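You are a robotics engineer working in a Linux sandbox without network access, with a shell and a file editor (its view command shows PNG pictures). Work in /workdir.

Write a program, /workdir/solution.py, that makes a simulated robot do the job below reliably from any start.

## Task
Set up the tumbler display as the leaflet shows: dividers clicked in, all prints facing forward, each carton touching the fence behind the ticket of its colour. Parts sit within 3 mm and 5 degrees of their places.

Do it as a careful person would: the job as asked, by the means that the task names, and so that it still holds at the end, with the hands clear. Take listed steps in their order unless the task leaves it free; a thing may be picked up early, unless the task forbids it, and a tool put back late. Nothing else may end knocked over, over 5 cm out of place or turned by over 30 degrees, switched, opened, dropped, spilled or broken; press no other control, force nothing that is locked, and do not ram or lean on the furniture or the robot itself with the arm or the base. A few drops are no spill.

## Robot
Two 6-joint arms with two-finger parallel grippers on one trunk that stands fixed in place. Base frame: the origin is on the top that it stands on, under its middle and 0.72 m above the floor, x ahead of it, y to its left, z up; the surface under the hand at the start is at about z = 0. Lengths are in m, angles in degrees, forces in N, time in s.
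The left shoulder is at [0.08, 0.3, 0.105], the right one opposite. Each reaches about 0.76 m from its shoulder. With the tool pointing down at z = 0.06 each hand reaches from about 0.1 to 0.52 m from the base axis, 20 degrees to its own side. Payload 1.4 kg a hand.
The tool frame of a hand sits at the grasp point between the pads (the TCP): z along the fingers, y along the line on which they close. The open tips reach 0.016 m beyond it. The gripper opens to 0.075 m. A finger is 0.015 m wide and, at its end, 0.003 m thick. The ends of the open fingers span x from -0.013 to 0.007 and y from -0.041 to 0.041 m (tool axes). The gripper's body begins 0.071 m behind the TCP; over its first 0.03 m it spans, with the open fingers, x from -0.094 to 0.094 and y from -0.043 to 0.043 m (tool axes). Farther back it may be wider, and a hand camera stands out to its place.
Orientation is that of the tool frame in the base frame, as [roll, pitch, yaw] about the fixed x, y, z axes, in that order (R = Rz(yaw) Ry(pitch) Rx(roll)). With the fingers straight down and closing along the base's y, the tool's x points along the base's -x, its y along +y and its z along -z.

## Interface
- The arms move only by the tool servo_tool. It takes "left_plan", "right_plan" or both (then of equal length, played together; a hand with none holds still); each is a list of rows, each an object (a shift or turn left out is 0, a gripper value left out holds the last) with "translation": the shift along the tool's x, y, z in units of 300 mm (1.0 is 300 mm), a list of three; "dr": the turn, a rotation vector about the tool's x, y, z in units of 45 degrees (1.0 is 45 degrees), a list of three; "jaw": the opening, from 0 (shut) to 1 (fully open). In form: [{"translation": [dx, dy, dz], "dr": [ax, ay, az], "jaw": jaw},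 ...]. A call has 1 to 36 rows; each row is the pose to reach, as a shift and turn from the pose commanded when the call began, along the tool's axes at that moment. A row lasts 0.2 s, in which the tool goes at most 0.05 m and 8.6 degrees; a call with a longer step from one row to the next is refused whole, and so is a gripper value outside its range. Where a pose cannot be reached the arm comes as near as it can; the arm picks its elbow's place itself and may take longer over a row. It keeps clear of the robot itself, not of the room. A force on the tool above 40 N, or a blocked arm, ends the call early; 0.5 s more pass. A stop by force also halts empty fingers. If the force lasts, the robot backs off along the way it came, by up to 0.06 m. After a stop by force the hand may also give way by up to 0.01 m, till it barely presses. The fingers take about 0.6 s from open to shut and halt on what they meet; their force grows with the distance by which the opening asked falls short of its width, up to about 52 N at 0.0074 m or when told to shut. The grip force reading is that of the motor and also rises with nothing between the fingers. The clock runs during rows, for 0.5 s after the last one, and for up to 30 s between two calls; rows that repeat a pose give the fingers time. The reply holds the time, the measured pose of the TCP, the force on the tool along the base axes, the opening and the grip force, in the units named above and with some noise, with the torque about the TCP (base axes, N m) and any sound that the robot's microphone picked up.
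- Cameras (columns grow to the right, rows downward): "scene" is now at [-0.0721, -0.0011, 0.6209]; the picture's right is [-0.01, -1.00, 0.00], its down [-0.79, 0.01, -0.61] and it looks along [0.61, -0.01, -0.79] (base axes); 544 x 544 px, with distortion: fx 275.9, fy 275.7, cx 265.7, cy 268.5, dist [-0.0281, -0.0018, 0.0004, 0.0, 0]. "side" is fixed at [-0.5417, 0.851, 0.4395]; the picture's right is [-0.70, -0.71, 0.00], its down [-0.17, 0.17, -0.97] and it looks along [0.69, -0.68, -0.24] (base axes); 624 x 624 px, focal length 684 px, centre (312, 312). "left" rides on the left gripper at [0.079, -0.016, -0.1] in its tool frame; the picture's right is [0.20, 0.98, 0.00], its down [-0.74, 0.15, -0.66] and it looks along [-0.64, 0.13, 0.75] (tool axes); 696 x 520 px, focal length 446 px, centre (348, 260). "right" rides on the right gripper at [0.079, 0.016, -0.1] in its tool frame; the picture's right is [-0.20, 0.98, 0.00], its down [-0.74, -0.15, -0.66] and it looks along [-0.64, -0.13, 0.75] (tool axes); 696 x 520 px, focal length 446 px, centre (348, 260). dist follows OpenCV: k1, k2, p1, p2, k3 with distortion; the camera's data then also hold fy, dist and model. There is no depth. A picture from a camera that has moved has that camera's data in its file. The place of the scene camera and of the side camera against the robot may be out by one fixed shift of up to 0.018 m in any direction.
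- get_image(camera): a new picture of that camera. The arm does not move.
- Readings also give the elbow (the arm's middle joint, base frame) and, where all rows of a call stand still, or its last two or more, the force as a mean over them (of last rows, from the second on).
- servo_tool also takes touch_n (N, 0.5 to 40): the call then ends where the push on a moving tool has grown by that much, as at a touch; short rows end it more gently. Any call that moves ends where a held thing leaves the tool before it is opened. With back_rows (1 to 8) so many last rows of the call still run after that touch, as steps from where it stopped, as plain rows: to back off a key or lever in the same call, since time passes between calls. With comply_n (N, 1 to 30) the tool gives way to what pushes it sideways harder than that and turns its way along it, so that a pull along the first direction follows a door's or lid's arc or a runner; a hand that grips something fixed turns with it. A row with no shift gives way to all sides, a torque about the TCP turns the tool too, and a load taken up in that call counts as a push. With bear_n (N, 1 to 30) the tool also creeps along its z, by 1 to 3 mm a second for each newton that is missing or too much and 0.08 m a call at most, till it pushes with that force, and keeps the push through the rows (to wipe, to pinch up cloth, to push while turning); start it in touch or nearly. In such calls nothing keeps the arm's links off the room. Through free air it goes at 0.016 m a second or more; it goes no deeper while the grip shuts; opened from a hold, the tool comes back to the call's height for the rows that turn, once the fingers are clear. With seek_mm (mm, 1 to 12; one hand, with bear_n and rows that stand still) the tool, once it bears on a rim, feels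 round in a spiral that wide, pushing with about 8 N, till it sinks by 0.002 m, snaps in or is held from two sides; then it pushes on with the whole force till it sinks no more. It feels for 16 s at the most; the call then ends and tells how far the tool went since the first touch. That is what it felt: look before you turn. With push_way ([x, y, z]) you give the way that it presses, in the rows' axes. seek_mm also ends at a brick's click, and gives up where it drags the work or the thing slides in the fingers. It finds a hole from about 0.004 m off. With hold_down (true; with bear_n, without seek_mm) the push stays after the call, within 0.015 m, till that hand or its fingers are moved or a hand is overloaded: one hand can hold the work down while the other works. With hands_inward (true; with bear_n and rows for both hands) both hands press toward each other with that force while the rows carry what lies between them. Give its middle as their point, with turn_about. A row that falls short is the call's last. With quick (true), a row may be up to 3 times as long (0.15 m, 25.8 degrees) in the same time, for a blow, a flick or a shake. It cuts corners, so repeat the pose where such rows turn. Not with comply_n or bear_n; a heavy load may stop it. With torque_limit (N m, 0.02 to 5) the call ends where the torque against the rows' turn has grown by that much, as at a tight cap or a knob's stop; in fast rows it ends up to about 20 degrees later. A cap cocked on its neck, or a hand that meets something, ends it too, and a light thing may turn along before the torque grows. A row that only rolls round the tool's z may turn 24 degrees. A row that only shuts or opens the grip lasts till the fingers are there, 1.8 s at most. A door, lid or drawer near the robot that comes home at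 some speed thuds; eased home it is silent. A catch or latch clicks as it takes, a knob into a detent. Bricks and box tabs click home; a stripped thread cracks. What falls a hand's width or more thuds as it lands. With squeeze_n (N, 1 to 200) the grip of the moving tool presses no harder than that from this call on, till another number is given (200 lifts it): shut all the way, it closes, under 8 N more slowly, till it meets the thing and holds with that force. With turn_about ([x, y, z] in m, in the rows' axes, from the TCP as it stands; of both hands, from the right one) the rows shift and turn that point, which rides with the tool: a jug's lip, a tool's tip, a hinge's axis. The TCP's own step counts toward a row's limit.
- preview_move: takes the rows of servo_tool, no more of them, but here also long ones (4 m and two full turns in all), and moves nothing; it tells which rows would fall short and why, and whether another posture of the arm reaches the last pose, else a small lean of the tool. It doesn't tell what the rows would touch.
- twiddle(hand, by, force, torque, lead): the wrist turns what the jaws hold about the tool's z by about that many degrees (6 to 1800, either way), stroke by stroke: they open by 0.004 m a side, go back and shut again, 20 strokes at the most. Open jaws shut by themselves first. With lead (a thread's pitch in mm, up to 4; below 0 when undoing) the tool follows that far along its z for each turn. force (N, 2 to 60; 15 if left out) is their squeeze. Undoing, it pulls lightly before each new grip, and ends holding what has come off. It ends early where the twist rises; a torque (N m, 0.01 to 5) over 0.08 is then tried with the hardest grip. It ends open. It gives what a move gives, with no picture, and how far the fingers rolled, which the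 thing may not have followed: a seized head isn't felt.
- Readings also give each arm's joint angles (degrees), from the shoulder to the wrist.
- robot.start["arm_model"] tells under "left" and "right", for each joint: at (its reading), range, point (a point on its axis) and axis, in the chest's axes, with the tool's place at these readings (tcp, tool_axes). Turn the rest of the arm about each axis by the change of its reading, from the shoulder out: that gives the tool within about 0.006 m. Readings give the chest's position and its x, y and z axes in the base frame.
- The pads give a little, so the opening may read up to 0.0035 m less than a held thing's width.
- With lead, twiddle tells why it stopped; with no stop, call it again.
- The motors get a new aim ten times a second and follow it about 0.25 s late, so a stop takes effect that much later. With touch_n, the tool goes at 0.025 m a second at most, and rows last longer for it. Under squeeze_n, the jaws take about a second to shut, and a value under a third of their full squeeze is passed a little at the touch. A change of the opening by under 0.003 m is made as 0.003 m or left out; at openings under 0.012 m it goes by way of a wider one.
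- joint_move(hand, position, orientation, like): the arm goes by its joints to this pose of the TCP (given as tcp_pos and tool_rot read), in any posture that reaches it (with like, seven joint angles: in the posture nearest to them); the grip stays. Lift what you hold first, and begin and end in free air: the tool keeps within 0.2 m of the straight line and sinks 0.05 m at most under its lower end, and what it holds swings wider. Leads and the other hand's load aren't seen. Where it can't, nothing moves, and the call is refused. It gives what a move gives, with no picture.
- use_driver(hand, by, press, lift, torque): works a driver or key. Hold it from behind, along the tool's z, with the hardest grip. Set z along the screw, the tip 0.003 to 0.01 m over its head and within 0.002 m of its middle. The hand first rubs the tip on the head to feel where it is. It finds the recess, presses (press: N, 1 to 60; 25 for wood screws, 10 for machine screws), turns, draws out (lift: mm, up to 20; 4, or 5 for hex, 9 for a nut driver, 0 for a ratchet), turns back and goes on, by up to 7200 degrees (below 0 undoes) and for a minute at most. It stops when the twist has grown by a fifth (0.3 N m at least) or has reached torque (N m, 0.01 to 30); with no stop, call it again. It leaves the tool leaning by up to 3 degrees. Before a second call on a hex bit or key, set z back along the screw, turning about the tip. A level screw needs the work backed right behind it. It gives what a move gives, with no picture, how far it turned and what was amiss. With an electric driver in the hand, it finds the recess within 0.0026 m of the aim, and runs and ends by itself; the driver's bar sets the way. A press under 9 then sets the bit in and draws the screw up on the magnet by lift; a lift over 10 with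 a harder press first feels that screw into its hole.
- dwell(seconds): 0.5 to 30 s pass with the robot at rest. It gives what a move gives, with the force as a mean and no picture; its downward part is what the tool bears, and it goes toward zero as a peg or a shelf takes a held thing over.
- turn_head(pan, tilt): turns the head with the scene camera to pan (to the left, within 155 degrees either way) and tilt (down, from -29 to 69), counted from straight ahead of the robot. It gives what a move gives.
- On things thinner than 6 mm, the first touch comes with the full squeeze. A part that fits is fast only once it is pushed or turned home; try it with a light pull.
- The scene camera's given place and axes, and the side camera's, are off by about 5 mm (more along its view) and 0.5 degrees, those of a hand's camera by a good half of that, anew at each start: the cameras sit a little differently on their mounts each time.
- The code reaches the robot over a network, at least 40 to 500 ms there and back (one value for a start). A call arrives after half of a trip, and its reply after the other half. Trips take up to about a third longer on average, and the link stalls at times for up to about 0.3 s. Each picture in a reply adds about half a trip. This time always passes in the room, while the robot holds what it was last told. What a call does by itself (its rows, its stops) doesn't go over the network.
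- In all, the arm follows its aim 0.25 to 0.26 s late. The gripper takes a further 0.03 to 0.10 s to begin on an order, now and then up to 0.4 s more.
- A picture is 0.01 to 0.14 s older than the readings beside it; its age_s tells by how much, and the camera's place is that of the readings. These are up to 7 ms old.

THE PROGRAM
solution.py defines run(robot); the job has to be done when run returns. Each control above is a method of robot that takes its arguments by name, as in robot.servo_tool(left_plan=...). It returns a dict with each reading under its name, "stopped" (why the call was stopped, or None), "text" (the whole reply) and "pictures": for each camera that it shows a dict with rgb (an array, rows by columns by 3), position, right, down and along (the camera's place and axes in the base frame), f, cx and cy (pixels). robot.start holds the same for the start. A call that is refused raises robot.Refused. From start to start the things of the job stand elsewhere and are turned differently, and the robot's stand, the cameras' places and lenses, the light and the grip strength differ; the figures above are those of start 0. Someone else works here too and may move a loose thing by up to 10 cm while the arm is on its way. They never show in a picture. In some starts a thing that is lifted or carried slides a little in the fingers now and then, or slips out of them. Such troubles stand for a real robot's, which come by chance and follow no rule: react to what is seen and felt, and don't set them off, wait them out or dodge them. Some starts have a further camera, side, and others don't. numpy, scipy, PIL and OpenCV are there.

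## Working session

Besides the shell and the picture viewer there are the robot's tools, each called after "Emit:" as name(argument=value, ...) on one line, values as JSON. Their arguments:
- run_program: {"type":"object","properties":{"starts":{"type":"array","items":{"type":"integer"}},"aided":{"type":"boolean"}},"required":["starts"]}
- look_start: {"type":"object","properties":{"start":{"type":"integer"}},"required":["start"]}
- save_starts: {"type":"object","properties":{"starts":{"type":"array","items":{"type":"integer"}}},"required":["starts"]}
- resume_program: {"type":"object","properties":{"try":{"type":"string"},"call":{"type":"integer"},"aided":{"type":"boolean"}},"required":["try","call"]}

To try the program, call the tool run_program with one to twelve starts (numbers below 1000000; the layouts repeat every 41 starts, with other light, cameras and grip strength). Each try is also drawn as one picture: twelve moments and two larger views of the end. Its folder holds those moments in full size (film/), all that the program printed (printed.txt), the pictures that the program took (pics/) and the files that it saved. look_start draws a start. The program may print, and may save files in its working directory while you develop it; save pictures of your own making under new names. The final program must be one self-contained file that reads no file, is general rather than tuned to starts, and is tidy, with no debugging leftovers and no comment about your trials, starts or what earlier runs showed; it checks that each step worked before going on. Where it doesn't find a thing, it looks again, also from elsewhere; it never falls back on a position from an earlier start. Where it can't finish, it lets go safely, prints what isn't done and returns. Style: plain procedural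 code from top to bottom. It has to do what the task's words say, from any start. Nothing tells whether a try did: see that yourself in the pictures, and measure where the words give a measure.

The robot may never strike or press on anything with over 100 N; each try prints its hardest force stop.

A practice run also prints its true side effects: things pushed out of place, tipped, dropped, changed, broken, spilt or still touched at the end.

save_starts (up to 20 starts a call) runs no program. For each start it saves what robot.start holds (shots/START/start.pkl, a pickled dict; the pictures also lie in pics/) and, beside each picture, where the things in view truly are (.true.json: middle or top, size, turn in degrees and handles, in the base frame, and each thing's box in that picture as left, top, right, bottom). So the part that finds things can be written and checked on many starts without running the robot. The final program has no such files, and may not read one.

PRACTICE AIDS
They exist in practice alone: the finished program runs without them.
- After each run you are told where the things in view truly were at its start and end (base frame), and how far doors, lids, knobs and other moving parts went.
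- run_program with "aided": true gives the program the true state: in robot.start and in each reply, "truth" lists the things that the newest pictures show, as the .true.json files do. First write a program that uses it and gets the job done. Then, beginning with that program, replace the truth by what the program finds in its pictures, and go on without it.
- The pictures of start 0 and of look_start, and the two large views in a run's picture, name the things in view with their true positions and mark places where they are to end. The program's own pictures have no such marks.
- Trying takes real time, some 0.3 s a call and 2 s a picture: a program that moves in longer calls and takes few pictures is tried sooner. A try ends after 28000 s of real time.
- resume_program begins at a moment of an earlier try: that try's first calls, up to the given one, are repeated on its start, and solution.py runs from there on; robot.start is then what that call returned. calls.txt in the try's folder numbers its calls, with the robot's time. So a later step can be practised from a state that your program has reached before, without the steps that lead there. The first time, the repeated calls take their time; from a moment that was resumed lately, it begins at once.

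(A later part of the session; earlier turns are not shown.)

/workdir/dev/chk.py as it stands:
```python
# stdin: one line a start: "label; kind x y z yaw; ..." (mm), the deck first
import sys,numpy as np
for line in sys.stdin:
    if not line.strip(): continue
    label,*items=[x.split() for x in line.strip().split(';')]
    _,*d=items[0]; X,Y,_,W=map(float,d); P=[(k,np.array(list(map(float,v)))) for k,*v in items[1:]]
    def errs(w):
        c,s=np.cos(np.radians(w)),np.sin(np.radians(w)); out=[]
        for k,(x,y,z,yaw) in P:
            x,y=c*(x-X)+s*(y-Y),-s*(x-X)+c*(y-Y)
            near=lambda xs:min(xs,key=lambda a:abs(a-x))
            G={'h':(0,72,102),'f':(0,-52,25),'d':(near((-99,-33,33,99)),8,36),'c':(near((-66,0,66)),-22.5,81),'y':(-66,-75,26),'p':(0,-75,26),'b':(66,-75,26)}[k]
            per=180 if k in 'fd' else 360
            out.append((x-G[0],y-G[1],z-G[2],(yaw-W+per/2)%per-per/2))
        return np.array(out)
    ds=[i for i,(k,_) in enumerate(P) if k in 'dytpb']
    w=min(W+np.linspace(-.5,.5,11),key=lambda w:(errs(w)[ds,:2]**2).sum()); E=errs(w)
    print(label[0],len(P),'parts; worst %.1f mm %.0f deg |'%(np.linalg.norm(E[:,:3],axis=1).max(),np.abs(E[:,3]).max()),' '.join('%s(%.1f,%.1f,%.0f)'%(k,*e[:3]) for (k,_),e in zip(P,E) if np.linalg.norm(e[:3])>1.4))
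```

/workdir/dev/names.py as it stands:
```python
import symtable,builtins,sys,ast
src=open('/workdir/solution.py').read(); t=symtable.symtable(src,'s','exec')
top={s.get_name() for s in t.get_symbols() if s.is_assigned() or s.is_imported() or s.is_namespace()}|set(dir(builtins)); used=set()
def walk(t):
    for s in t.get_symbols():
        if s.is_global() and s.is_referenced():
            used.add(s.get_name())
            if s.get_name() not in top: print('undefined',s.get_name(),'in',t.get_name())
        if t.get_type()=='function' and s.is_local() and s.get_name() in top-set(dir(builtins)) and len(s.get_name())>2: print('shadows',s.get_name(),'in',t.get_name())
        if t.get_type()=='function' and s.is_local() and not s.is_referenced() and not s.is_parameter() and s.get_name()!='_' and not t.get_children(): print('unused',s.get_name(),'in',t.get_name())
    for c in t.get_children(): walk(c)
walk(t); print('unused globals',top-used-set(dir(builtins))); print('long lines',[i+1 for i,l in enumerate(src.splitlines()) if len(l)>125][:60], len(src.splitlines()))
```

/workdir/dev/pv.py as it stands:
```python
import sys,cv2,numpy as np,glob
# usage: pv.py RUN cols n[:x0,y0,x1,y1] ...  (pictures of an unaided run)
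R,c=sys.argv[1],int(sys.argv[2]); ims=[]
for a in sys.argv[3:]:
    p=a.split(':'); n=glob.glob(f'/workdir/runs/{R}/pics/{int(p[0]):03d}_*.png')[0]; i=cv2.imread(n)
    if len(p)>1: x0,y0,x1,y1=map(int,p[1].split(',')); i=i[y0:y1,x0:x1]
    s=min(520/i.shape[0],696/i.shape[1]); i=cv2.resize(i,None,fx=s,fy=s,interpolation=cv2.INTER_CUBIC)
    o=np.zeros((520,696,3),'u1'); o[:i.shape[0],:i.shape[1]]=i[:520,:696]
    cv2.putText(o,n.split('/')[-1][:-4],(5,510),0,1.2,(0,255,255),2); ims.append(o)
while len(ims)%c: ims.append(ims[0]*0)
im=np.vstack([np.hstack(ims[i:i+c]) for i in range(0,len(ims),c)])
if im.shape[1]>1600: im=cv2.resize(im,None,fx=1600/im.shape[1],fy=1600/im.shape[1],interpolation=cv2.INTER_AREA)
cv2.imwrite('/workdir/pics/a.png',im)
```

```bash
cd /workdir/dev; python3 names.py | grep -v 'shadows\|unused . \|unused .* in '; python3 wrap.py; cd ..; diff solution_run065.py solution.py; cp solution.py solution_run066.py; cp -r src src_bak20; df -h /workdir | tail -1
```

```text
unused globals {'pinch_set', 'grasp_set', 'run', '_'}
long lines [] 2782
LEFT
965c965
<     Across a carton's lane, where it can't be felt, the doubt counts more."""
---
>     For a carton the doubt across its lane counts more and, once it stands there, that along it too."""
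979,980c979,981
<     across = T[:3, 0] @ doubts[:3, :3] @ T[:3, 0] * (name in CARTONS)
<     return (np.trace(doubts) + 12 * across) ** 0.5 + 0.2 * len(some['points']) / (len(J) + 5)
---
>     across, along, _ = np.diag(T[:3, :3].T @ doubts[:3, :3] @ T[:3, :3]) * (name in CARTONS)
>     weighed = np.trace(doubts) + 12 * (across + along * (THINGS[name]['on'] == 'deck'))
>     return weighed ** 0.5 + 0.2 * len(some['points']) / (len(J) + 5)
1296c1297
<                    within=(3, 2.4, 3, 5, 5, 4.5)),
---
>                    within=(2.7, 1.5, 3, 5, 5, 4)),
1623,1625c1624,1626
< def check_seat(name, within=np.inf):
<     """Takes a close look at a part that was set in, and a second one if it seems off. Tells whether it sits right,
<     with its foot no farther from its place than given."""
---
> def check_seat(name, margins=0):
>     """Takes a close look at a part that was set in, and more while it seems off. Tells whether it sits right, with
>     these margins (mm and degrees). A carton is judged by the middle one of the looks, and less strictly each time."""
1627,1628c1628,1631
<     limits = np.array(HANDLING[kind]['within']) * np.repeat([MM, DEG], 3)
<     facing, sizes = (ANYHOW, (3, 7, 0.5, 0.5, 0.5, 3)) if kind == 'carton' else (FACE_ON, (1, 0.7, 3, 3.5, 1.5, 0.4))
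---
>     limits = (np.array(HANDLING[kind]['within']) + 0.3 * thing.get('seatings', 0) - margins) * np.repeat([MM, DEG], 3)
>     facing, sizes, looks = FACE_ON, (1, 0.7, 3, 3.5, 1.5, 0.4), 2
>     if kind == 'carton':
>         facing, sizes, looks = ANYHOW, (3, 7, 0.5, 0.5, 0.5, 3), 3
1631c1634
<     for hand in best_eyes(name, facing) * 2:
---
>     for hand in best_eyes(name, facing) * looks:
1634,1636c1637,1639
<             misses.append(offset(name)[:2])
<             right = (np.abs(offset(name)) <= limits).all() and np.abs(np.mean(misses, 0)).max() < within
<             if right or len(misses) == 2:
---
>             misses.append(offset(name))
>             right = (np.abs(np.median(misses, 0) if kind == 'carton' else misses[-1]) <= limits).all()
>             if right or len(misses) == looks:
1641c1644
< def release(hand, name, within=np.inf):
---
> def release(hand, name, margins=0):
1645c1648
<     if not check_seat(name, within):
---
>     if not check_seat(name, margins):
1932c1935
<     release(hand, name, 0.0015 + 0.0003 * THINGS[name]['seatings'])
---
>     release(hand, name, (1.2, 0.3, 0, 0, 0, 0))
2756c2759
<             steps[:0] = persist(review, 'carton', 'fence')
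---
>             steps[:0] = persist(review, 'fence', 'carton')
/dev/vda        252G  8.3G   73G  11% /
```

Emit:
run_program(starts=[3022,3023,3024,3025,3026])

```text
start 3022: the program ran to its end; ended at 1146 s after 580 calls; force stops 0; side effects: none; picture: runs/066_start3022/film.png
truly, at the start (base frame, m): display deck middle [0.323, -0.032, 0.019], turned -3.0 degrees; front fence middle [0.438, 0.3, 0.023], turned -90.0 degrees; header board middle [0.484, 0.3, 0.1], turned -90.0 degrees; little tumbler carton middle [0.489, -0.298, 0.063], turned 109.0 degrees; yellow price ticket middle [0.27, -0.28, 0.024], turned -90.0 degrees; little tumbler carton middle [0.34, -0.402, 0.063], turned 64.0 degrees; pink price ticket middle [0.27, -0.342, 0.024], turned -90.0 degrees; little tumbler carton middle [0.413, -0.211, 0.063], turned 88.0 degrees; blue price ticket middle [0.27, -0.218, 0.024], turned -90.0 degrees; lane divider middle [0.31, 0.33, 0.034], turned -90.0 degrees; lane divider middle [0.31, 0.29, 0.034], turned -90.0 degrees; lane divider middle [0.31, 0.25, 0.034], turned -90.0 degrees; lane divider middle [0.31, 0.21, 0.034], turned -90.0 degrees; leaflet middle [0.666, -0.153, 0.133], turned -93.0 degrees
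truly, at the end (base frame, m): display deck middle [0.313, 0.008, 0.019], turned -95.0 degrees; front fence middle [0.438, 0.3, 0.023], turned -90.0 degrees; header board middle [0.382, 0.002, 0.102], turned -95.0 degrees; little tumbler carton middle [0.489, -0.298, 0.063], turned 109.0 degrees; yellow price ticket middle [0.27, -0.28, 0.024], turned -90.0 degrees; little tumbler carton middle [0.34, -0.402, 0.063], turned 64.0 degrees; pink price ticket middle [0.27, -0.342, 0.024], turned -90.0 degrees; little tumbler carton middle [0.413, -0.211, 0.063], turned 88.0 degrees; blue price ticket middle [0.27, -0.218, 0.024], turned -90.0 degrees; lane divider middle [0.31, 0.33, 0.034], turned -90.0 degrees; lane divider middle [0.31, 0.29, 0.034], turned -90.0 degrees; lane divider middle [0.31, 0.25, 0.034], turned -90.0 degrees; lane divider middle [0.33, 0.106, 0.036], turned -95.0 degrees
Trouble: the header does not find its slot
Trouble: the header is not where it was
Trouble: the divider 1 is not where it was
Trouble: the divider 1 is not where it was
Trouble: the divider 1 is not where it was
Trouble: the divider 1 is not where it was
Trouble: the divider 1 is not where it was
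Trouble: the divider 1 is not where it was
Trouble: the divider 1 is not where it was
Trouble: the divider 1 is not where it was
Trouble: the divider 1 is not where it was
Not done: the divider at -33 mm, the divider at 33 mm, the divider at 99 mm, the fence at 0 mm, the carton at -66 mm, the carton at 0 mm, the carton at 66 mm, the ticket at -66 mm, the ticket at 0 mm, the ticket at 66 mm (the divider 1 is not where it was).

start 3023: the program ran to its end; ended at 1465 s after 1042 calls; force stops 1, the hardest at 40 N; side effects: none; picture: runs/066_start3023/film.png
truly, at the start (base frame, m): display deck middle [0.289, -0.101, 0.019], turned 145.0 degrees; front fence middle [0.438, 0.2, 0.023], turned -90.0 degrees; header board middle [0.484, 0.2, 0.1], turned -90.0 degrees; little tumbler carton middle [0.488, -0.3, 0.063], turned -94.0 degrees; yellow price ticket middle [0.27, -0.38, 0.024], turned -90.0 degrees; little tumbler carton middle [0.346, -0.494, 0.063], turned -24.0 degrees; pink price ticket middle [0.27, -0.442, 0.024], turned -90.0 degrees; little tumbler carton middle [0.342, -0.342, 0.063], turned 62.0 degrees; blue price ticket middle [0.27, -0.318, 0.024], turned -90.0 degrees; lane divider middle [0.31, 0.23, 0.034], turned -90.0 degrees; lane divider middle [0.31, 0.19, 0.034], turned -90.0 degrees; lane divider middle [0.31, 0.15, 0.034], turned -90.0 degrees; lane divider middle [0.31, 0.11, 0.034], turned -90.0 degrees; leaflet middle [0.674, -0.303, 0.133], turned -93.0 degrees; tumbler shipping case middle [0.7, 0.41, 0.068], turned -87.0 degrees
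truly, at the end (base frame, m): display deck middle [0.325, -0.089, 0.019], turned -141.0 degrees; front fence middle [0.291, -0.049, 0.025], turned 39.0 degrees; header board middle [0.372, -0.146, 0.102], turned -141.0 degrees; little tumbler carton middle [0.36, -0.03, 0.081], turned -141.0 degrees; yellow price ticket middle [0.328, 0.011, 0.026], turned -141.0 degrees; little tumbler carton middle [0.31, -0.071, 0.081], turned -141.0 degrees; pink price ticket middle [0.277, -0.03, 0.026], turned -141.0 degrees; little tumbler carton middle [0.259, -0.115, 0.081], turned -141.0 degrees; blue price ticket middle [0.226, -0.072, 0.026], turned -141.0 degrees; lane divider middle [0.406, -0.032, 0.036], turned -140.0 degrees; lane divider middle [0.355, -0.074, 0.036], turned -140.0 degrees; lane divider middle [0.304, -0.116, 0.036], turned -140.0 degrees; lane divider middle [0.253, -0.158, 0.036], turned -140.0 degrees
Trouble: a pose is out of reach
The display is set up.

start 3024: the program ran to its end; ended at 1707 s after 1183 calls; force stops 1, the hardest at 40 N; side effects: none; picture: runs/066_start3024/film.png
truly, at the start (base frame, m): display deck middle [0.298, 0.014, 0.019], turned -10.0 degrees; front fence middle [0.438, 0.3, 0.023], turned -90.0 degrees; header board middle [0.484, 0.3, 0.1], turned -90.0 degrees; little tumbler carton middle [0.47, -0.301, 0.063], turned 107.0 degrees; yellow price ticket middle [0.27, -0.28, 0.024], turned -90.0 degrees; little tumbler carton middle [0.343, -0.349, 0.063], turned -50.0 degrees; pink price ticket middle [0.27, -0.342, 0.024], turned -90.0 degrees; little tumbler carton middle [0.45, -0.201, 0.063], turned 44.0 degrees; blue price ticket middle [0.27, -0.218, 0.024], turned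 -90.0 degrees; lane divider middle [0.31, 0.33, 0.034], turned -90.0 degrees; lane divider middle [0.31, 0.29, 0.034], turned -90.0 degrees; lane divider middle [0.31, 0.25, 0.034], turned -90.0 degrees; lane divider middle [0.31, 0.21, 0.034], turned -90.0 degrees; leaflet middle [0.667, -0.202, 0.133], turned -99.0 degrees; tumbler shipping case middle [0.7, 0.51, 0.068], turned -87.0 degrees
truly, at the end (base frame, m): display deck middle [0.338, -0.019, 0.019], turned -112.0 degrees; front fence middle [0.289, 0.0, 0.025], turned -112.0 degrees; header board middle [0.405, -0.046, 0.102], turned -112.0 degrees; little tumbler carton middle [0.341, 0.049, 0.081], turned -112.0 degrees; yellow price ticket middle [0.292, 0.07, 0.026], turned -112.0 degrees; little tumbler carton middle [0.317, -0.011, 0.081], turned -112.0 degrees; pink price ticket middle [0.268, 0.009, 0.026], turned -112.0 degrees; little tumbler carton middle [0.292, -0.073, 0.081], turned -112.0 degrees; blue price ticket middle [0.243, -0.052, 0.026], turned -112.0 degrees; lane divider middle [0.309, -0.114, 0.036], turned -112.0 degrees; lane divider middle [0.333, -0.053, 0.036], turned -112.0 degrees; lane divider middle [0.357, 0.008, 0.036], turned -112.0 degrees; lane divider middle [0.382, 0.07, 0.036], turned -112.0 degrees
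Trouble: the ticket 3 does not find its slot
The display is set up.

start 3025: the program ran to its end; ended at 2759 s after 2099 calls; force stops 1, the hardest at 40 N; side effects: none; picture: runs/066_start3025/film.png
truly, at the start (base frame, m): display deck middle [0.337, -0.226, 0.019], turned -163.0 degrees; front fence middle [0.438, 0.05, 0.023], turned -90.0 degrees; header board middle [0.484, 0.05, 0.1], turned -90.0 degrees; little tumbler carton middle [0.447, -0.535, 0.063], turned 88.0 degrees; yellow price ticket middle [0.27, -0.53, 0.024], turned -90.0 degrees; little tumbler carton middle [0.37, -0.554, 0.063], turned 179.0 degrees; pink price ticket middle [0.27, -0.592, 0.024], turned -90.0 degrees; little tumbler carton middle [0.347, -0.408, 0.063], turned 87.0 degrees; blue price ticket middle [0.27, -0.468, 0.024], turned -90.0 degrees; lane divider middle [0.31, 0.08, 0.034], turned -90.0 degrees; lane divider middle [0.31, 0.04, 0.034], turned -90.0 degrees; lane divider middle [0.31, 0.0, 0.034], turned -90.0 degrees; lane divider middle [0.31, -0.04, 0.034], turned -90.0 degrees; tumbler shipping case middle [0.7, 0.26, 0.068], turned -87.0 degrees
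truly, at the end (base frame, m): display deck middle [0.393, -0.237, 0.019], turned -145.0 degrees; front fence middle [0.363, -0.194, 0.025], turned -145.0 degrees; header board middle [0.436, -0.298, 0.102], turned -145.0 degrees; little tumbler carton middle [0.432, -0.183, 0.081], turned -145.0 degrees; yellow price ticket middle [0.404, -0.137, 0.026], turned -145.0 degrees; little tumbler carton middle [0.38, -0.22, 0.081], turned -143.0 degrees; pink price ticket middle [0.35, -0.176, 0.026], turned -145.0 degrees; little tumbler carton middle [0.326, -0.256, 0.081], turned -145.0 degrees; blue price ticket middle [0.297, -0.215, 0.026], turned -145.0 degrees; lane divider middle [0.317, -0.3, 0.036], turned -145.0 degrees; lane divider middle [0.371, -0.263, 0.036], turned -145.0 degrees; lane divider middle [0.425, -0.225, 0.036], turned -145.0 degrees; lane divider middle [0.479, -0.187, 0.036], turned -145.0 degrees
Trouble: the yellow carton does not sit right
Trouble: the blue carton does not sit right
The display is set up.

start 3026: the program ran to its end; ended at 2403 s after 1412 calls; force stops 0; side effects: none; picture: runs/066_start3026/film.png
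truly, at the start (base frame, m): display deck middle [0.343, -0.003, 0.019], turned -64.0 degrees; front fence middle [0.438, 0.3, 0.023], turned -90.0 degrees; header board middle [0.484, 0.3, 0.1], turned -90.0 degrees; little tumbler carton middle [0.462, -0.318, 0.063], turned 71.0 degrees; yellow price ticket middle [0.27, -0.28, 0.024], turned -90.0 degrees; little tumbler carton middle [0.35, -0.429, 0.063], turned -25.0 degrees; pink price ticket middle [0.27, -0.342, 0.024], turned -90.0 degrees; little tumbler carton middle [0.411, -0.202, 0.063], turned 101.0 degrees; blue price ticket middle [0.27, -0.218, 0.024], turned -90.0 degrees; lane divider middle [0.31, 0.33, 0.034], turned -90.0 degrees; lane divider middle [0.31, 0.29, 0.034], turned -90.0 degrees; lane divider middle [0.31, 0.25, 0.034], turned -90.0 degrees; lane divider middle [0.31, 0.21, 0.034], turned -90.0 degrees; leaflet middle [0.66, -0.105, 0.133], turned -78.0 degrees; tumbler shipping case middle [0.7, 0.51, 0.068], turned -87.0 degrees
truly, at the end (base frame, m): display deck middle [0.334, -0.015, 0.019], turned -106.0 degrees; front fence middle [0.284, 0.0, 0.025], turned -106.0 degrees; header board middle [0.406, -0.035, 0.102], turned -106.0 degrees; little tumbler carton middle [0.331, 0.057, 0.081], turned -106.0 degrees; yellow price ticket middle [0.28, 0.069, 0.026], turned -106.0 degrees; little tumbler carton middle [0.313, -0.007, 0.081], turned -106.0 degrees; pink price ticket middle [0.262, 0.006, 0.026], turned -106.0 degrees; little tumbler carton middle [0.294, -0.073, 0.081], turned -106.0 degrees; blue price ticket middle [0.243, -0.058, 0.026], turned -106.0 degrees; lane divider middle [0.315, -0.112, 0.036], turned -106.0 degrees; lane divider middle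 [0.333, -0.049, 0.036], turned -106.0 degrees; lane divider middle [0.351, 0.015, 0.036], turned -106.0 degrees; lane divider middle [0.369, 0.078, 0.036], turned -106.0 degrees
Trouble: the fence does not go home
Trouble: the fence sticks on the rim of its slot
Trouble: the fence sticks on the rim of its slot
Trouble: the fence is not where it was
Trouble: the blue carton slipped out of the fingers
The display is set up.
```

```bash
cd /workdir; python3 dev/chk.py <<'E'
3023; D 325 -89 19 -141; f 291 -49 25 39; h 372 -146 102 -141; c 360 -30 81 -141; y 328 11 26 -141; c 310 -71 81 -141; p 277 -30 26 -141; c 259 -115 81 -141; b 226 -72 26 -141; d 406 -32 36 -140; d 355 -74 36 -140; d 304 -116 36 -140; d 253 -158 36 -140
3024; D 338 -19 19 -112; f 289 0 25 -112; h 405 -46 102 -112; c 341 49 81 -112; y 292 70 26 -112; c 317 -11 81 -112; p 268 9 26 -112; c 292 -73 81 -112; b 243 -52 26 -112; d 309 -114 36 -112; d 333 -53 36 -112; d 357 8 36 -112; d 382 70 36 -112
3025; D 393 -237 19 -145; f 363 -194 25 -145; h 436 -298 102 -145; c 432 -183 81 -145; y 404 -137 26 -145; c 380 -220 81 -143; p 350 -176 26 -145; c 326 -256 81 -145; b 297 -215 26 -145; d 317 -300 36 -145; d 371 -263 36 -145; d 425 -225 36 -145; d 479 -187 36 -145
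3026; D 334 -15 19 -106; f 284 0 25 -106; h 406 -35 102 -106; c 331 57 81 -106; y 280 69 26 -106; c 313 -7 81 -106; p 262 6 26 -106; c 294 -73 81 -106; b 243 -58 26 -106; d 315 -112 36 -106; d 333 -49 36 -106; d 351 15 36 -106; d 369 78 36 -106
E
ls runs/066_start3022/pics | grep png | sort -n | tr '\n' ' ' | sed 's/.png//g; s/_left/L/g; s/_right/R/g; s/_scene/S/g'
```

```text
3023 12 parts; worst 1.9 mm 1 deg | h(-0.3,1.9,0) c(1.5,-1.0,0) c(1.5,0.8,0)
3024 12 parts; worst 1.7 mm 0 deg | c(1.7,0.1,0)
3025 12 parts; worst 3.1 mm 2 deg | h(0.0,2.6,0) c(3.0,0.9,0) b(-0.2,1.7,0)
3026 12 parts; worst 2.8 mm 0 deg | h(-0.5,2.7,0) c(-2.4,-0.1,0) c(-1.9,0.1,0)
000L 000R 000S 000_side 002L 005R 006S 009L 013R 017L 019L 023R 024S 030L 032L 037S 038L 040S 041L 043S 044L 046S 047L 049S 050L 052S 053L 058S 059L 061L 063L 066L 071S 072L 074S 075L 077S 078L 080S 081L 083S 084L 086S 087L 089S 090L 092S 093L 095S 096L 099S 100L 105R 108R 112R 115R 116R 121L 122R 123S 125L 126R 127S 143L 144R 145S 147L 148R 149S 175L 176R 177S 179L 180R 181S 196L 197R 198S 200L 201R 202S 221S 222S 224R 225R 228L 229R 230S 232L 233R 234S 270L 274R 278L 281R 283S 285L 288R 289S 292R 294R 298R 300R 304L 305R 306S 308L 309R 310S 322L 323R 324S 326L 327R 328S 363L 364S 367L 369L 371S 374L 376L 380R 381S 385L 387L 389L 393L 395L 399R 400L 402R 403L 443L 444S 447L 449L 451S 454L 457R 460L 461L 465R 466R 467R 469S 470S 471S 473L 476R 479L 483R 486L 489R 493L 495L 500S 501S 502S 504L 507R 510L 514R 517L 520R 522S 523S 525S 527S 529L 532R 535L 538R 542L 545R 547S 548S 550S 553S 555S 557L 560R 563L 566R 569L 573R 575S 576S 577S 579L 582R 585L 588R 591L 595R 597S 598S 599S 601L 604R 607L 610R 613L 617R 
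```

View /workdir/runs/066_start3022/film.png

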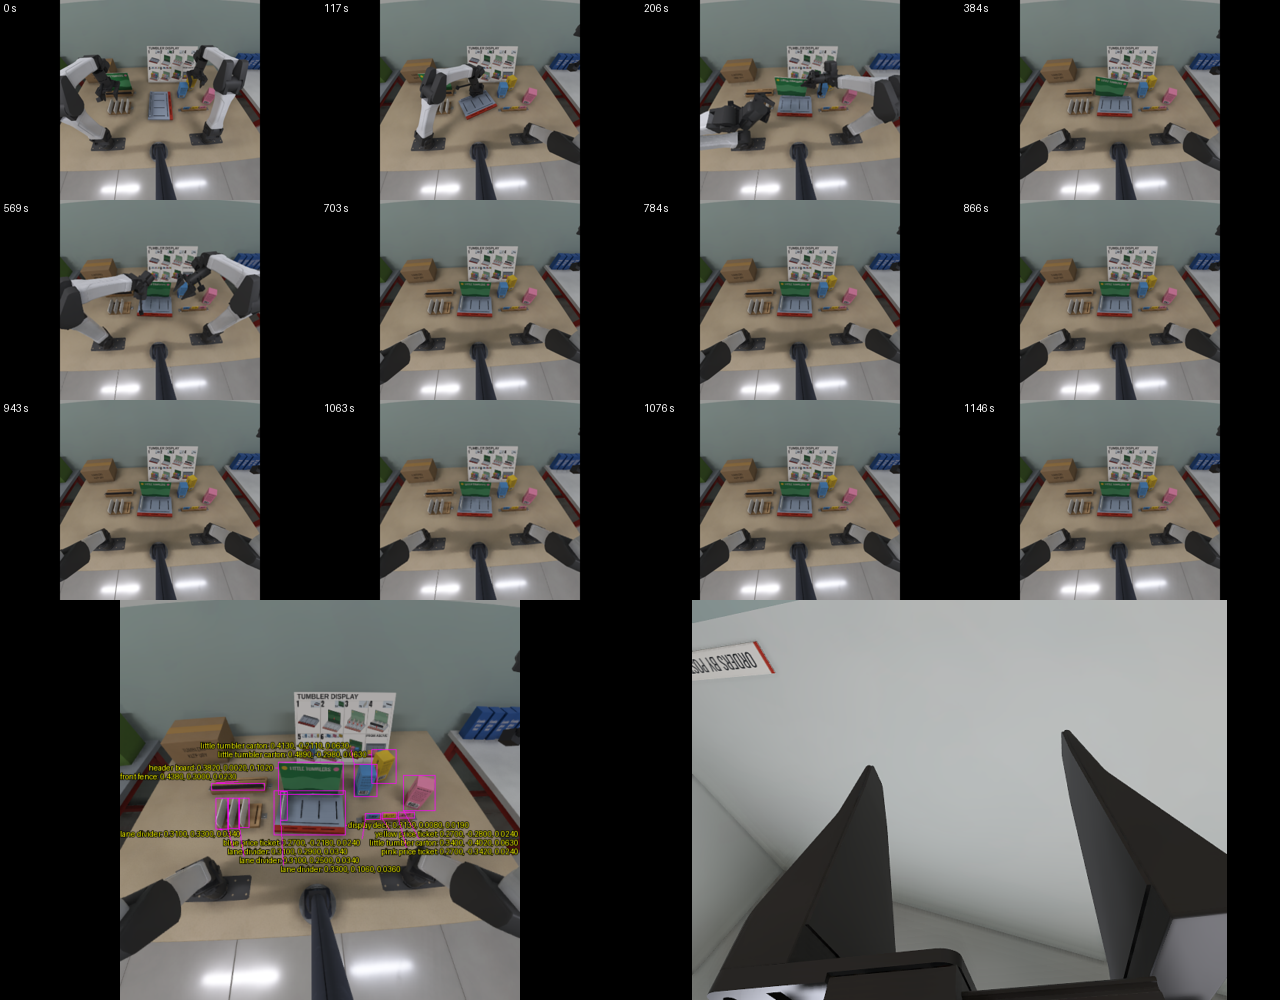

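```bash
cd /workdir; python3 dev/pv.py 066_start3022 4 443 447 449 454 457 460 461 465 466 473 476 479 483 486 489 493
```

```text
(no output)
```

View /workdir/pics/a.png

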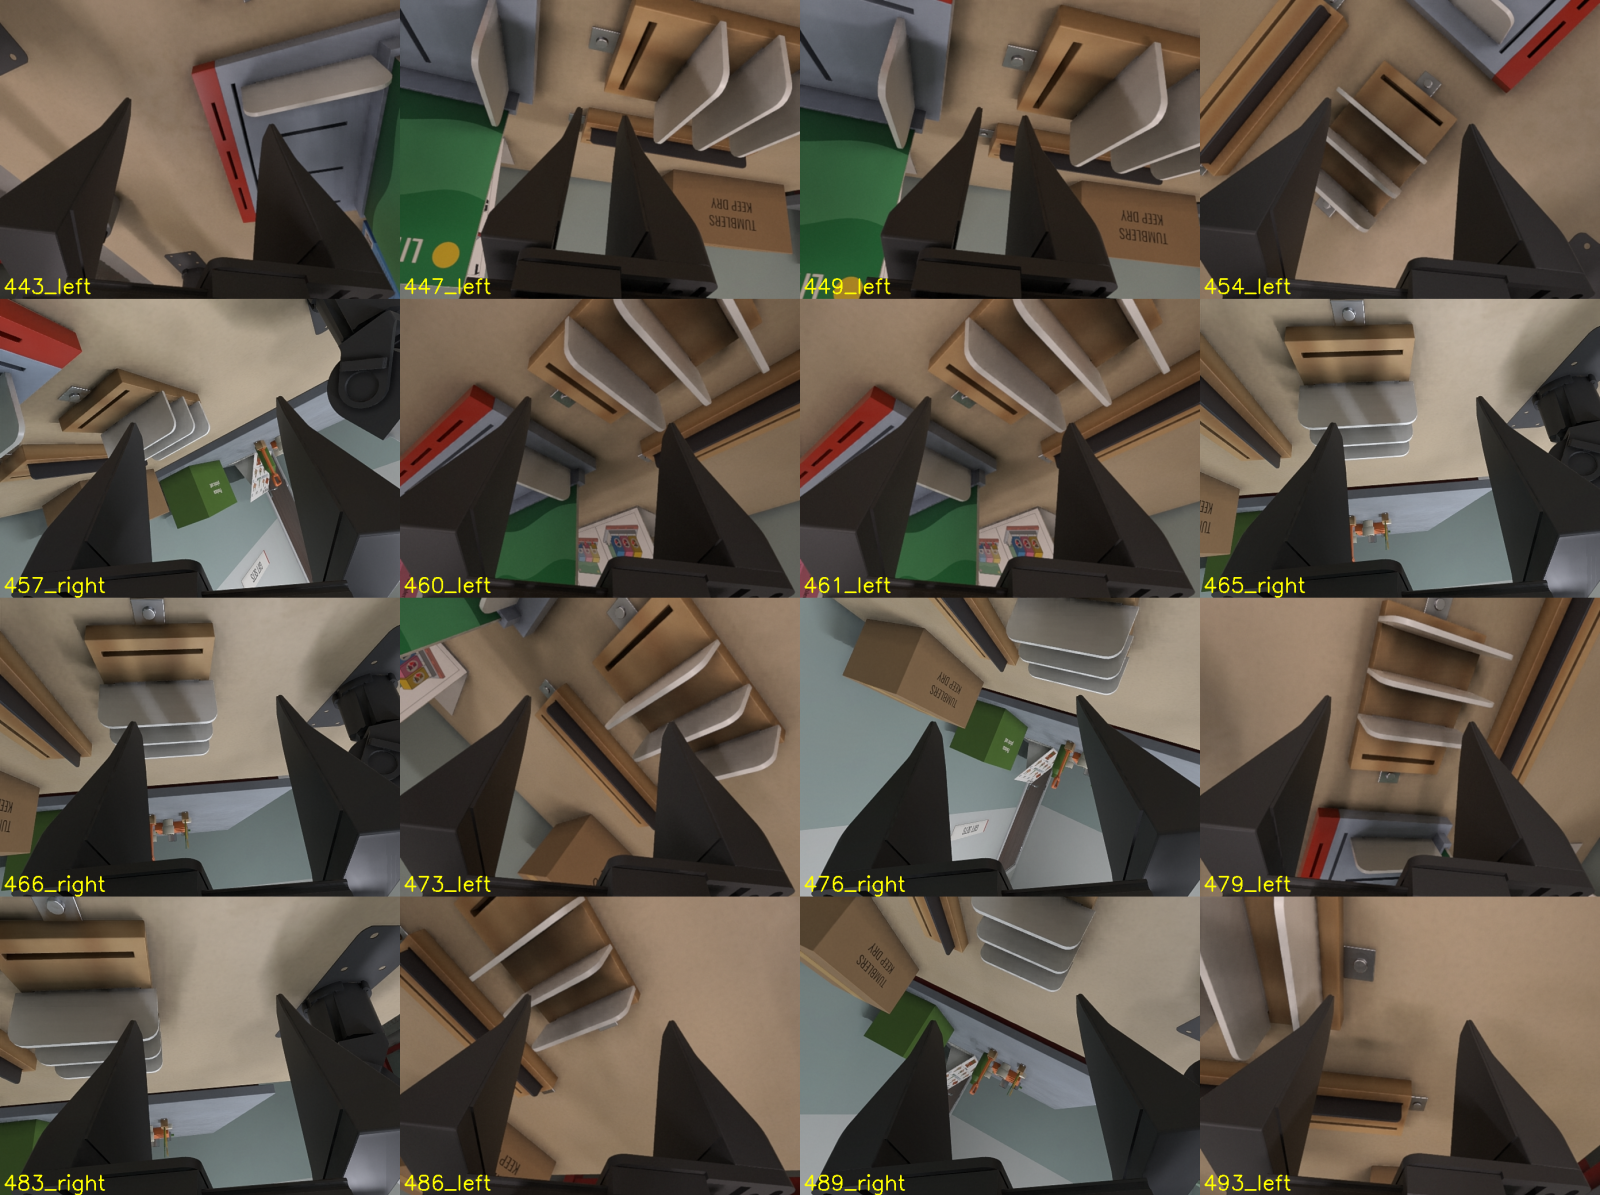

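```bash
cd /workdir; python3 dev/pv.py 066_start3022 4 6 9 13 17 19 364 367 369 374 376 380 385
```

```text
(no output)
```

View /workdir/pics/a.png

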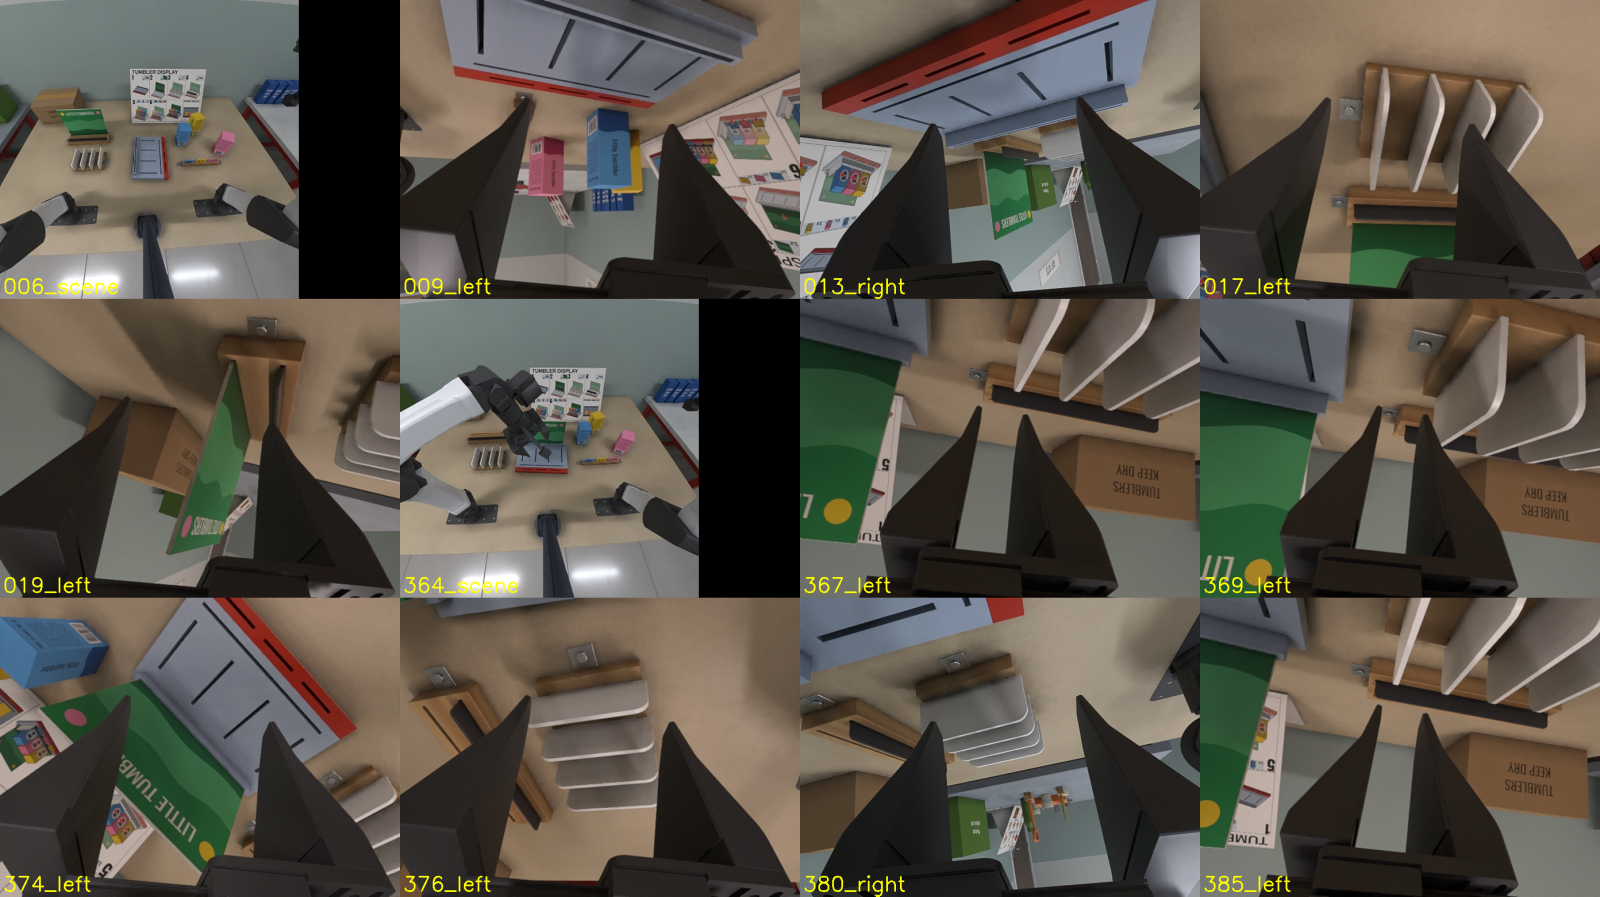

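```bash
cd /workdir; cat src/f_search.py; cat dev/all3.sh
```

```text
# ---------------------------------------------------------------- finding things anywhere on the table

# Ranges of hue (degrees) and of saturation. For the racks' wood, the least saturation counts from the table's.
PAINTS = {'green': (100, 165, 0.3, 1), 'red': (345, 16, 0.45, 1), 'slate': (185, 275, 0.03, 0.33),
          'yellow': (39, 64, 0.48, 1), 'pink': (310, 358, 0.2, 0.7), 'blue': (192, 225, 0.33, 1),
          'wood': (18, 38, 0.08, 0.85), 'table': (15, 55, 0.17, 0.5), 'bare': (15, 55, 0.17, 0.85),
          'white': (0, 359.9, 0, 0.2)}


def spots(xs, ys, zs):
    return np.array(np.meshgrid(xs, ys, zs)).reshape(3, -1).T * MM


# Points that tell a plate's top from its foot, for they don't show its paint: the notches beside a divider's tab,
# the fence's round corners, a ticket's price.
TELLING = {'divider': spots((-49, -45, 45, 49), (-2, 2), (3, 6)), 'fence': spots((-104.3, 104.3), (-1.5, 1.5), [35.3]),
           'ticket': spots(range(-16, 17, 2), [0], range(22, 32, 2))}


def kind_of(name):
    return 'carton' if 'carton' in name else THINGS[name]['kind'] if name in THINGS else name


def paints_of(plate):
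    """The paints of a plate's front and of its back."""
    usual = [THINGS[plate].get('colour', 'white'), 'white']
    return {'fence': ['slate', 'slate'], 'header': ['green', 'white']}.get(plate, usual)


def marks_of(name, rest):
    """Points on a thing with the paints that they show, in equal shares. The first set is the most telling.
    A carton may rest on any of its faces."""
    if 'carton' in name:
        heights = (30, 60, 90, 118)
        points = carry(rest, np.vstack([spots((-22, 0, 22), (-22, 0, 22), [125.2]),
                                        spots((-28.2, 28.2), (-23, 23), heights),
                                        spots((-23, 23), (-28.2, 28.2), heights)]))
        top = points[:, 2] > points[:, 2].max() - 0.003
        return [([name.split()[0]], points[top]), ([name.split()[0]], points[~top])]
    if kind_of(name) in TELLING:
        length, thick, height = SIZE[kind_of(name)]
        xs, zs = np.linspace(-0.4, 0.4, 5) * length, np.array([0.2, 0.5, 0.8]) * height
        around = np.vstack([spots(xs, [0], (-8, height + 8)), spots((-length / 2 - 8, length / 2 + 8), [0], zs)])
        back = int(rest[2, 1] > 0.5)
        face = spots(xs, [(back - 0.5) * (thick + 0.4)], zs)
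        return [([paints_of(name)[back]], carry(rest, face)), (['bare'], carry(rest, around))]
    tickets = np.add.outer((-62, 0, 62), (-19, 0, 19)).ravel()
    return {'deck': [(['red'], spots(range(-115, 116, 23), (-82, -68), [18.2])),
                     (['slate'], spots((-115, -66, 0, 66, 115), (-40, -10, 20, 50), [18.2]))],
            'header rack': [(['green'], spots(range(-96, 97, 32), [-2.2], (50, 85, 120, 150, 188))),
                            (['wood'], spots(range(-105, 106, 35), (-58.2, -22), [21.2]))],
            'divider rack': [(['wood'], np.vstack([spots((-50.2, 50.2), range(-70, 71, 20), [10]),
                                                   spots((-30, 0, 30), (-70, -40, 0, 40, 70), [15.7])])),
                             (['white'], spots((-42, 0, 42), (-60, -20, 20, 60), [62.2])),
                             (['table'], np.vstack([spots((-75, 75), (-60, 0, 60), [1]),
                                                    spots((-30, 30), (-105, 105), [1])]))],
            'ticket rack': [(list(LANES), np.vstack([spots(tickets, (-1.7, 1.7), (20, 39)),
                                                     spots(tickets, [0], [43.2])])),
                            (['wood'], np.vstack([spots(range(-90, 91, 30), (-13.2, 13.2), [8]),
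                                                  spots(range(-90, 91, 30), (-8, 8), [15.2])]))],
            'leaflet stand': [(['white'], carry(LEAFLET_LEAN, spots(range(-200, 201, 50), [-2], range(15, 300, 46)))),
                              (['table'], np.vstack([spots(range(-200, 201, 40), [-20], [1]),
                                                     spots((-230, 230), (0, 20), [1])]))]}[name]


def painted(view, paints):
    """Where the picture shows one of these paints."""
    hue, saturation, value = cv2.split(cv2.cvtColor(view['rgb'] / 255, cv2.COLOR_RGB2HSV))
    out = np.zeros(hue.shape, bool)
    for paint in paints:
        first, last, least, most = PAINTS[paint]
        if paint == 'wood':
            least += min(0.36, np.percentile(np.r_[0.3, saturation[painted(view, ['table'])]], 80))
        out |= (((hue - first) % 360 <= (last - first) % 360) & (saturation >= least) & (saturation <= most)
                & (value > np.median(value) * (0.6 if paint == 'white' else 0.2)))
    return out


def edge_match(view, uv, normals, reach):
    """From 1 for points on an edge of their direction in the picture to 0 for those a reach away."""
    ways = np.rint(np.arctan2(normals[..., 1], normals[..., 0]) * WAYS / np.pi).astype(int) % WAYS
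    far = pixel(view['far'].transpose(1, 2, 0), uv)
    return np.maximum(0, 1 - np.take_along_axis(far, ways[..., None], -1)[..., 0] / reach)


def guesses(view, model, marks, near, within):
    """Poses on the table, not far from a point, at which the marks fall on their paints and the model on edges."""
    camera, masks = pose_of(view['camera']), [painted(view, paints) for paints, _ in marks]
    pixels = np.argwhere(masks[0] & (view['free'] > 1))[:, ::-1]
    pixels = pixels[RANDOM.integers(len(pixels), size=100000)] if len(pixels) else pixels
    rays = np.c_[pixels, np.ones(len(pixels))] @ inv(view['K']).T @ camera[:3, :3].T
    yaw = RANDOM.uniform(-np.pi, np.pi, len(rays))
    points = marks[0][1][RANDOM.integers(len(marks[0][1]), size=len(rays))]
    lengths = (points[:, 2] - camera[2, 3]) / np.minimum(rays[:, 2], -0.01)
    tries = np.c_[(camera[:3, 3] + rays * lengths[:, None] - carry(turn(2, yaw), points[:, None])[:, 0])[:, :2], yaw]
    tries = tries[norm(tries[:, :2] - near, axis=1) < within][:20000]
    some = RANDOM.permutation(np.flatnonzero(model['points'][:, 2] > 0.002))[:60]
    ends = np.array([model['points'][some], model['points'][some] + model['ways'][some] * 2 * MM], np.float32)
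    for reach in (12, 8, 5) if len(tries) else ():
        if reach < 12:
            noise = RANDOM.normal(size=(60 * len(tries), 3)) * reach * (MM, MM, DEG)
            tries = np.vstack([tries, np.repeat(tries, 60, 0) + noise])
        poses = (inv(camera) @ place(*tries.T)).astype(np.float32)
        uv, ahead = (project(view, carry(poses, points)) for points in ends)
        score = 0.1 + edge_match(view, uv, (ahead - uv)[..., ::-1] * (1, -1), reach).mean(1)
        for mask, (_, points) in zip(masks, marks):
            points = carry(poses, points.astype(np.float32))
            uv = project(view, points)
            score *= (0.05 + np.where(points[..., 2] < pixel(view['free'], uv), pixel(mask, uv), 0.3).mean(1)) ** 0.7
        rest, tries = tries[np.argsort(-score)[:3000]], []
        while len(rest) and len(tries) < 60:
            tries.append(rest[0])
            apart = rest - rest[0]
            rest = rest[np.hypot(norm(apart[:, :2], axis=1) / 0.015, wrap(apart[:, 2]) / 0.3) > 1]
        tries = np.array(tries)
    return place(*tries.T)


def search(view, name, rest, near, within):
    """Looks for a thing that rests on the table in a certain way, within a distance of a point.
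    Gives how well the best pose fits, from 0 to 1, and that pose."""
    camera, marks, kind = pose_of(view['camera']), marks_of(name, rest), kind_of(name)
    riders = riders_of(name)
    solids = [(SHAPES[kind], rest)] + [(THINGS[part]['shape'], THINGS[part]['at']) for part in riders]
    if name not in THINGS:
        solids += [(SHAPES[part.split()[0]], at) for part, at in RACKS.get(name, {}).items()]
    model, own = joined(solids), [box(at, *part) for solid, at in solids for part in solid['blocks']]
    others = boxes_of([thing for thing in THINGS if thing != name and thing not in riders])
    masks, found = [np.dstack([painted(view, [paint]) for paint in paints]) for paints, _ in marks], []

    def rating(T, share=None):
        boxes, seen_as = own + [(to_box @ T, half) for to_box, half in others], inv(camera) @ T
        if share is None:
            k, uv, normals = in_sight(view, model, seen_as, boxes)
            share = edge_match(view, uv, normals, 6).sum() / (len(k) + 10)
        for mask, (_, points) in zip(masks, marks):
            at = carry(seen_as, points)
            uv = project(view, at)
            seen = (at[:, 2] < pixel(view['free'], uv)) & ~hidden(points, inv(seen_as)[:3, 3], boxes)
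            hits = (pixel(mask, uv[seen]).sum(0) * mask.shape[2] + 0.3) / (seen.sum() + 1.5)
            share *= np.minimum(hits, 1).prod() ** (1 / len(marks) / len(hits))
        return share

    def fits_in(T):
        if kind not in TELLING:
            return gap(carry(T, model['points'][::9]), 0, others) > -0.015
        alike = THINGS[name].get('decoys', []) + [box(pose_of('deck'), (258, 180, 90), (0, 0, -20))] * (kind == 'fence')
        return gap(carry(T, model['points']), 0, others + alike) > -0.004

    for T in sorted(filter(fits_in, guesses(view, model, marks, near, within)), key=rating, reverse=True)[:6]:
        spread = np.diag([8 * MM, 8 * MM, 3 * MM, 1 * DEG, 1 * DEG, 7 * DEG])
        around = [(to_box @ T, half) for to_box, half in others]
        z, _, share, seen = fit(view, model, inv(camera) @ T, spread, own + around)
        T = T @ nudge(spread @ z)
        level = place(*T[:2, 3], yaw_of(T))
        if kind not in TELLING or fits_in(level):
            found.append((rating(T, share * seen / (seen + 10)), level @ rest))
    DEV.say('  find', name, rest[2, 2] < 0.5, g(sorted([x[0] for x in found])[::-1][:3], 2), found and f(max(found, key=lambda pair: pair[0])[1]))  #D
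    return max(found, key=lambda pair: pair[0], default=(0, None))


def visible(view, points):
    """Which of these points (base frame) the camera sees."""
    camera = pose_of(view['camera'])
    at = carry(inv(camera), points)
    in_view = (at[:, 2] > 0.02) & (at[:, 2] < pixel(view['free'], project(view, at)))
    return in_view & ~hidden(points, camera[:3, 3], boxes_of(THINGS))


def shown(view, points):
    """The pixels of those of these points that the camera sees."""
    return project(view, carry(inv(pose_of(view['camera'])), points[visible(view, points)]))


def shows_face(view, name):
    """Tells whether a view shows a standing plate's paint where its upper half should be."""
    length, thick, height = SIZE[kind_of(name)]
    points = spots(np.linspace(-0.42, 0.42, 8) * length, (-thick / 2 - 0.2, thick / 2 + 0.2),
                   (0.6 * height, 0.9 * height))
    return pixel(painted(view, paints_of(name)), shown(view, carry(pose_of(name), points))).sum() > 5


def read_print(view, name):
    """Adds what a view shows of a carton or a ticket to the votes for which of its four sides is the front.
    A carton has a pale oval in front and a bar code at the back; a ticket has a dark price in front, and a colour."""
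    thing = THINGS[name]
    for side in range(0, 4, 1 if thing['kind'] == 'carton' else 2):
        face = pose_of(name) @ turn(2, side * 90 * DEG) @ shift(y=-(SIZE[thing['kind']][1] / 2 + 0.2) * MM)
        eye = (inv(face) @ pose_of(view['camera']))[:3, 3]
        if -eye[1] < 0.25 * norm(eye):
            continue
        if thing['kind'] == 'ticket':
            uv = shown(view, carry(face, spots(range(-18, 19, 2), [0], range(17, 34, 2))))
            if len(uv) > 100 and thing['on'] == 'ticket rack':
                thing['paints'] += [pixel(painted(view, [paint]), uv).mean() for paint in LANES]
                dark, light = np.percentile(pixel(view['rgb'], uv).sum(1), (8, 75))
                if np.ptp(uv, axis=0).min() > 14:
                    thing['votes'][[side, 2 - side]] += np.array([2, -2]) * (0.6 - dark / light)
            continue
        tints = [np.log(pixel(view['rgb'], shown(view, carry(face, spots(xs, [0], zs)))) + 8) for xs, zs in
                 (((-20, -14, 14, 20), (96, 101, 118)), ((-18, 18), (45, 52, 59, 66)), ((-15, -5, 5, 15), (13, 17)))]
        plain, oval, bars = (tint - tint.mean(1, keepdims=True) for tint in tints)
        for front, patch in ((side, oval), ((side + 2) % 4, bars)):
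            if len(plain) > 2 and len(patch) > 2:
                paint = np.median(plain, 0)
                paleness = np.clip(1 - patch @ paint / (paint @ paint), 0, 0.8).mean()
                thing['votes'][front] += (paleness - 0.3) * len(patch) / 8


def read_ends(view, name):
    """How clearly a view shows that a carton's frame has its foot at the right end: there, the print isn't plain."""
    vote = 0
    for side in range(4):
        face = pose_of(name) @ turn(2, side * 90 * DEG) @ shift(y=-0.0282)
        eye = (inv(face) @ pose_of(view['camera']))[:3, 3]
        patches = [((-25, 25), (38, 40, 42, 83, 85, 87))] + [(range(-12, 13, 3), (z - 2, z, z + 2)) for z in (26, 99)]
        plain, *ends = [np.log(pixel(view['rgb'], shown(view, carry(face, spots(xs, [0], zs)))) + 8)
                        for xs, zs in patches]
        for sign, end in zip((1, -1), ends):
            if -eye[1] > 0.25 * norm(eye) and len(plain) > 3 and len(end) > 7:
                vote += sign * (np.percentile(norm(end - np.median(plain, 0), axis=1), 35) - 0.3)
    return vote


def read_top(view, name):
    """How clearly a view shows that a plate's frame has its top at the right edge."""
    (length, _, height), telling = SIZE[kind_of(name)], TELLING[kind_of(name)]
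    face = spots(np.linspace(-0.4, 0.4, 9) * length, [0], np.linspace(0.2, 0.8, 5) * height)
    uv = [project(view, carry(inv(pose_of(view['camera'])) @ pose_of(name), points))
          for points in (telling, telling * (1, 1, -1) + (0, 0, height * MM), face)]
    there, mirrored, plain = (np.log(pixel(view['rgb'], at) + 8) for at in uv)
    odd = norm(there - np.median(plain, 0), axis=1) - norm(mirrored - np.median(plain, 0), axis=1)
    return (odd * (pixel(view['free'], uv[0]) > 1) * (pixel(view['free'], uv[1]) > 1)).mean()


def face_front(name):
    """Turns a carton's or a ticket's frame to its front, as the votes stand. Tells whether they are clear."""
    thing = THINGS[name]
    front = thing['votes'].argmax()
    if front:
        displace(name, (0, 0, 0, 0, 0, front * 90 * DEG), ON_TABLE if thing['kind'] == 'carton' else IN_SLOT)
        thing['votes'] = np.roll(thing['votes'], -front)
    return thing['votes'][0] > thing['votes'][1:].max() + 0.3
(timeout 570 python3 t3.py $(seq 0 2 40) > /tmp/a.txt 2>&1 & timeout 570 python3 t3.py $(seq 1 2 40) > /tmp/b.txt 2>&1; wait); sort -n /tmp/a.txt /tmp/b.txt | sed 's/0\././g; s/ [lr]\.[6-9]//g; s/ [lr]1.0//g'
```

Emit:
save_starts(starts=[3022])

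```text
shots/3022: start.pkl, pics/000_scene.true.json, pics/000_right.true.json, pics/000_left.true.json, pics/000_side.true.json
```

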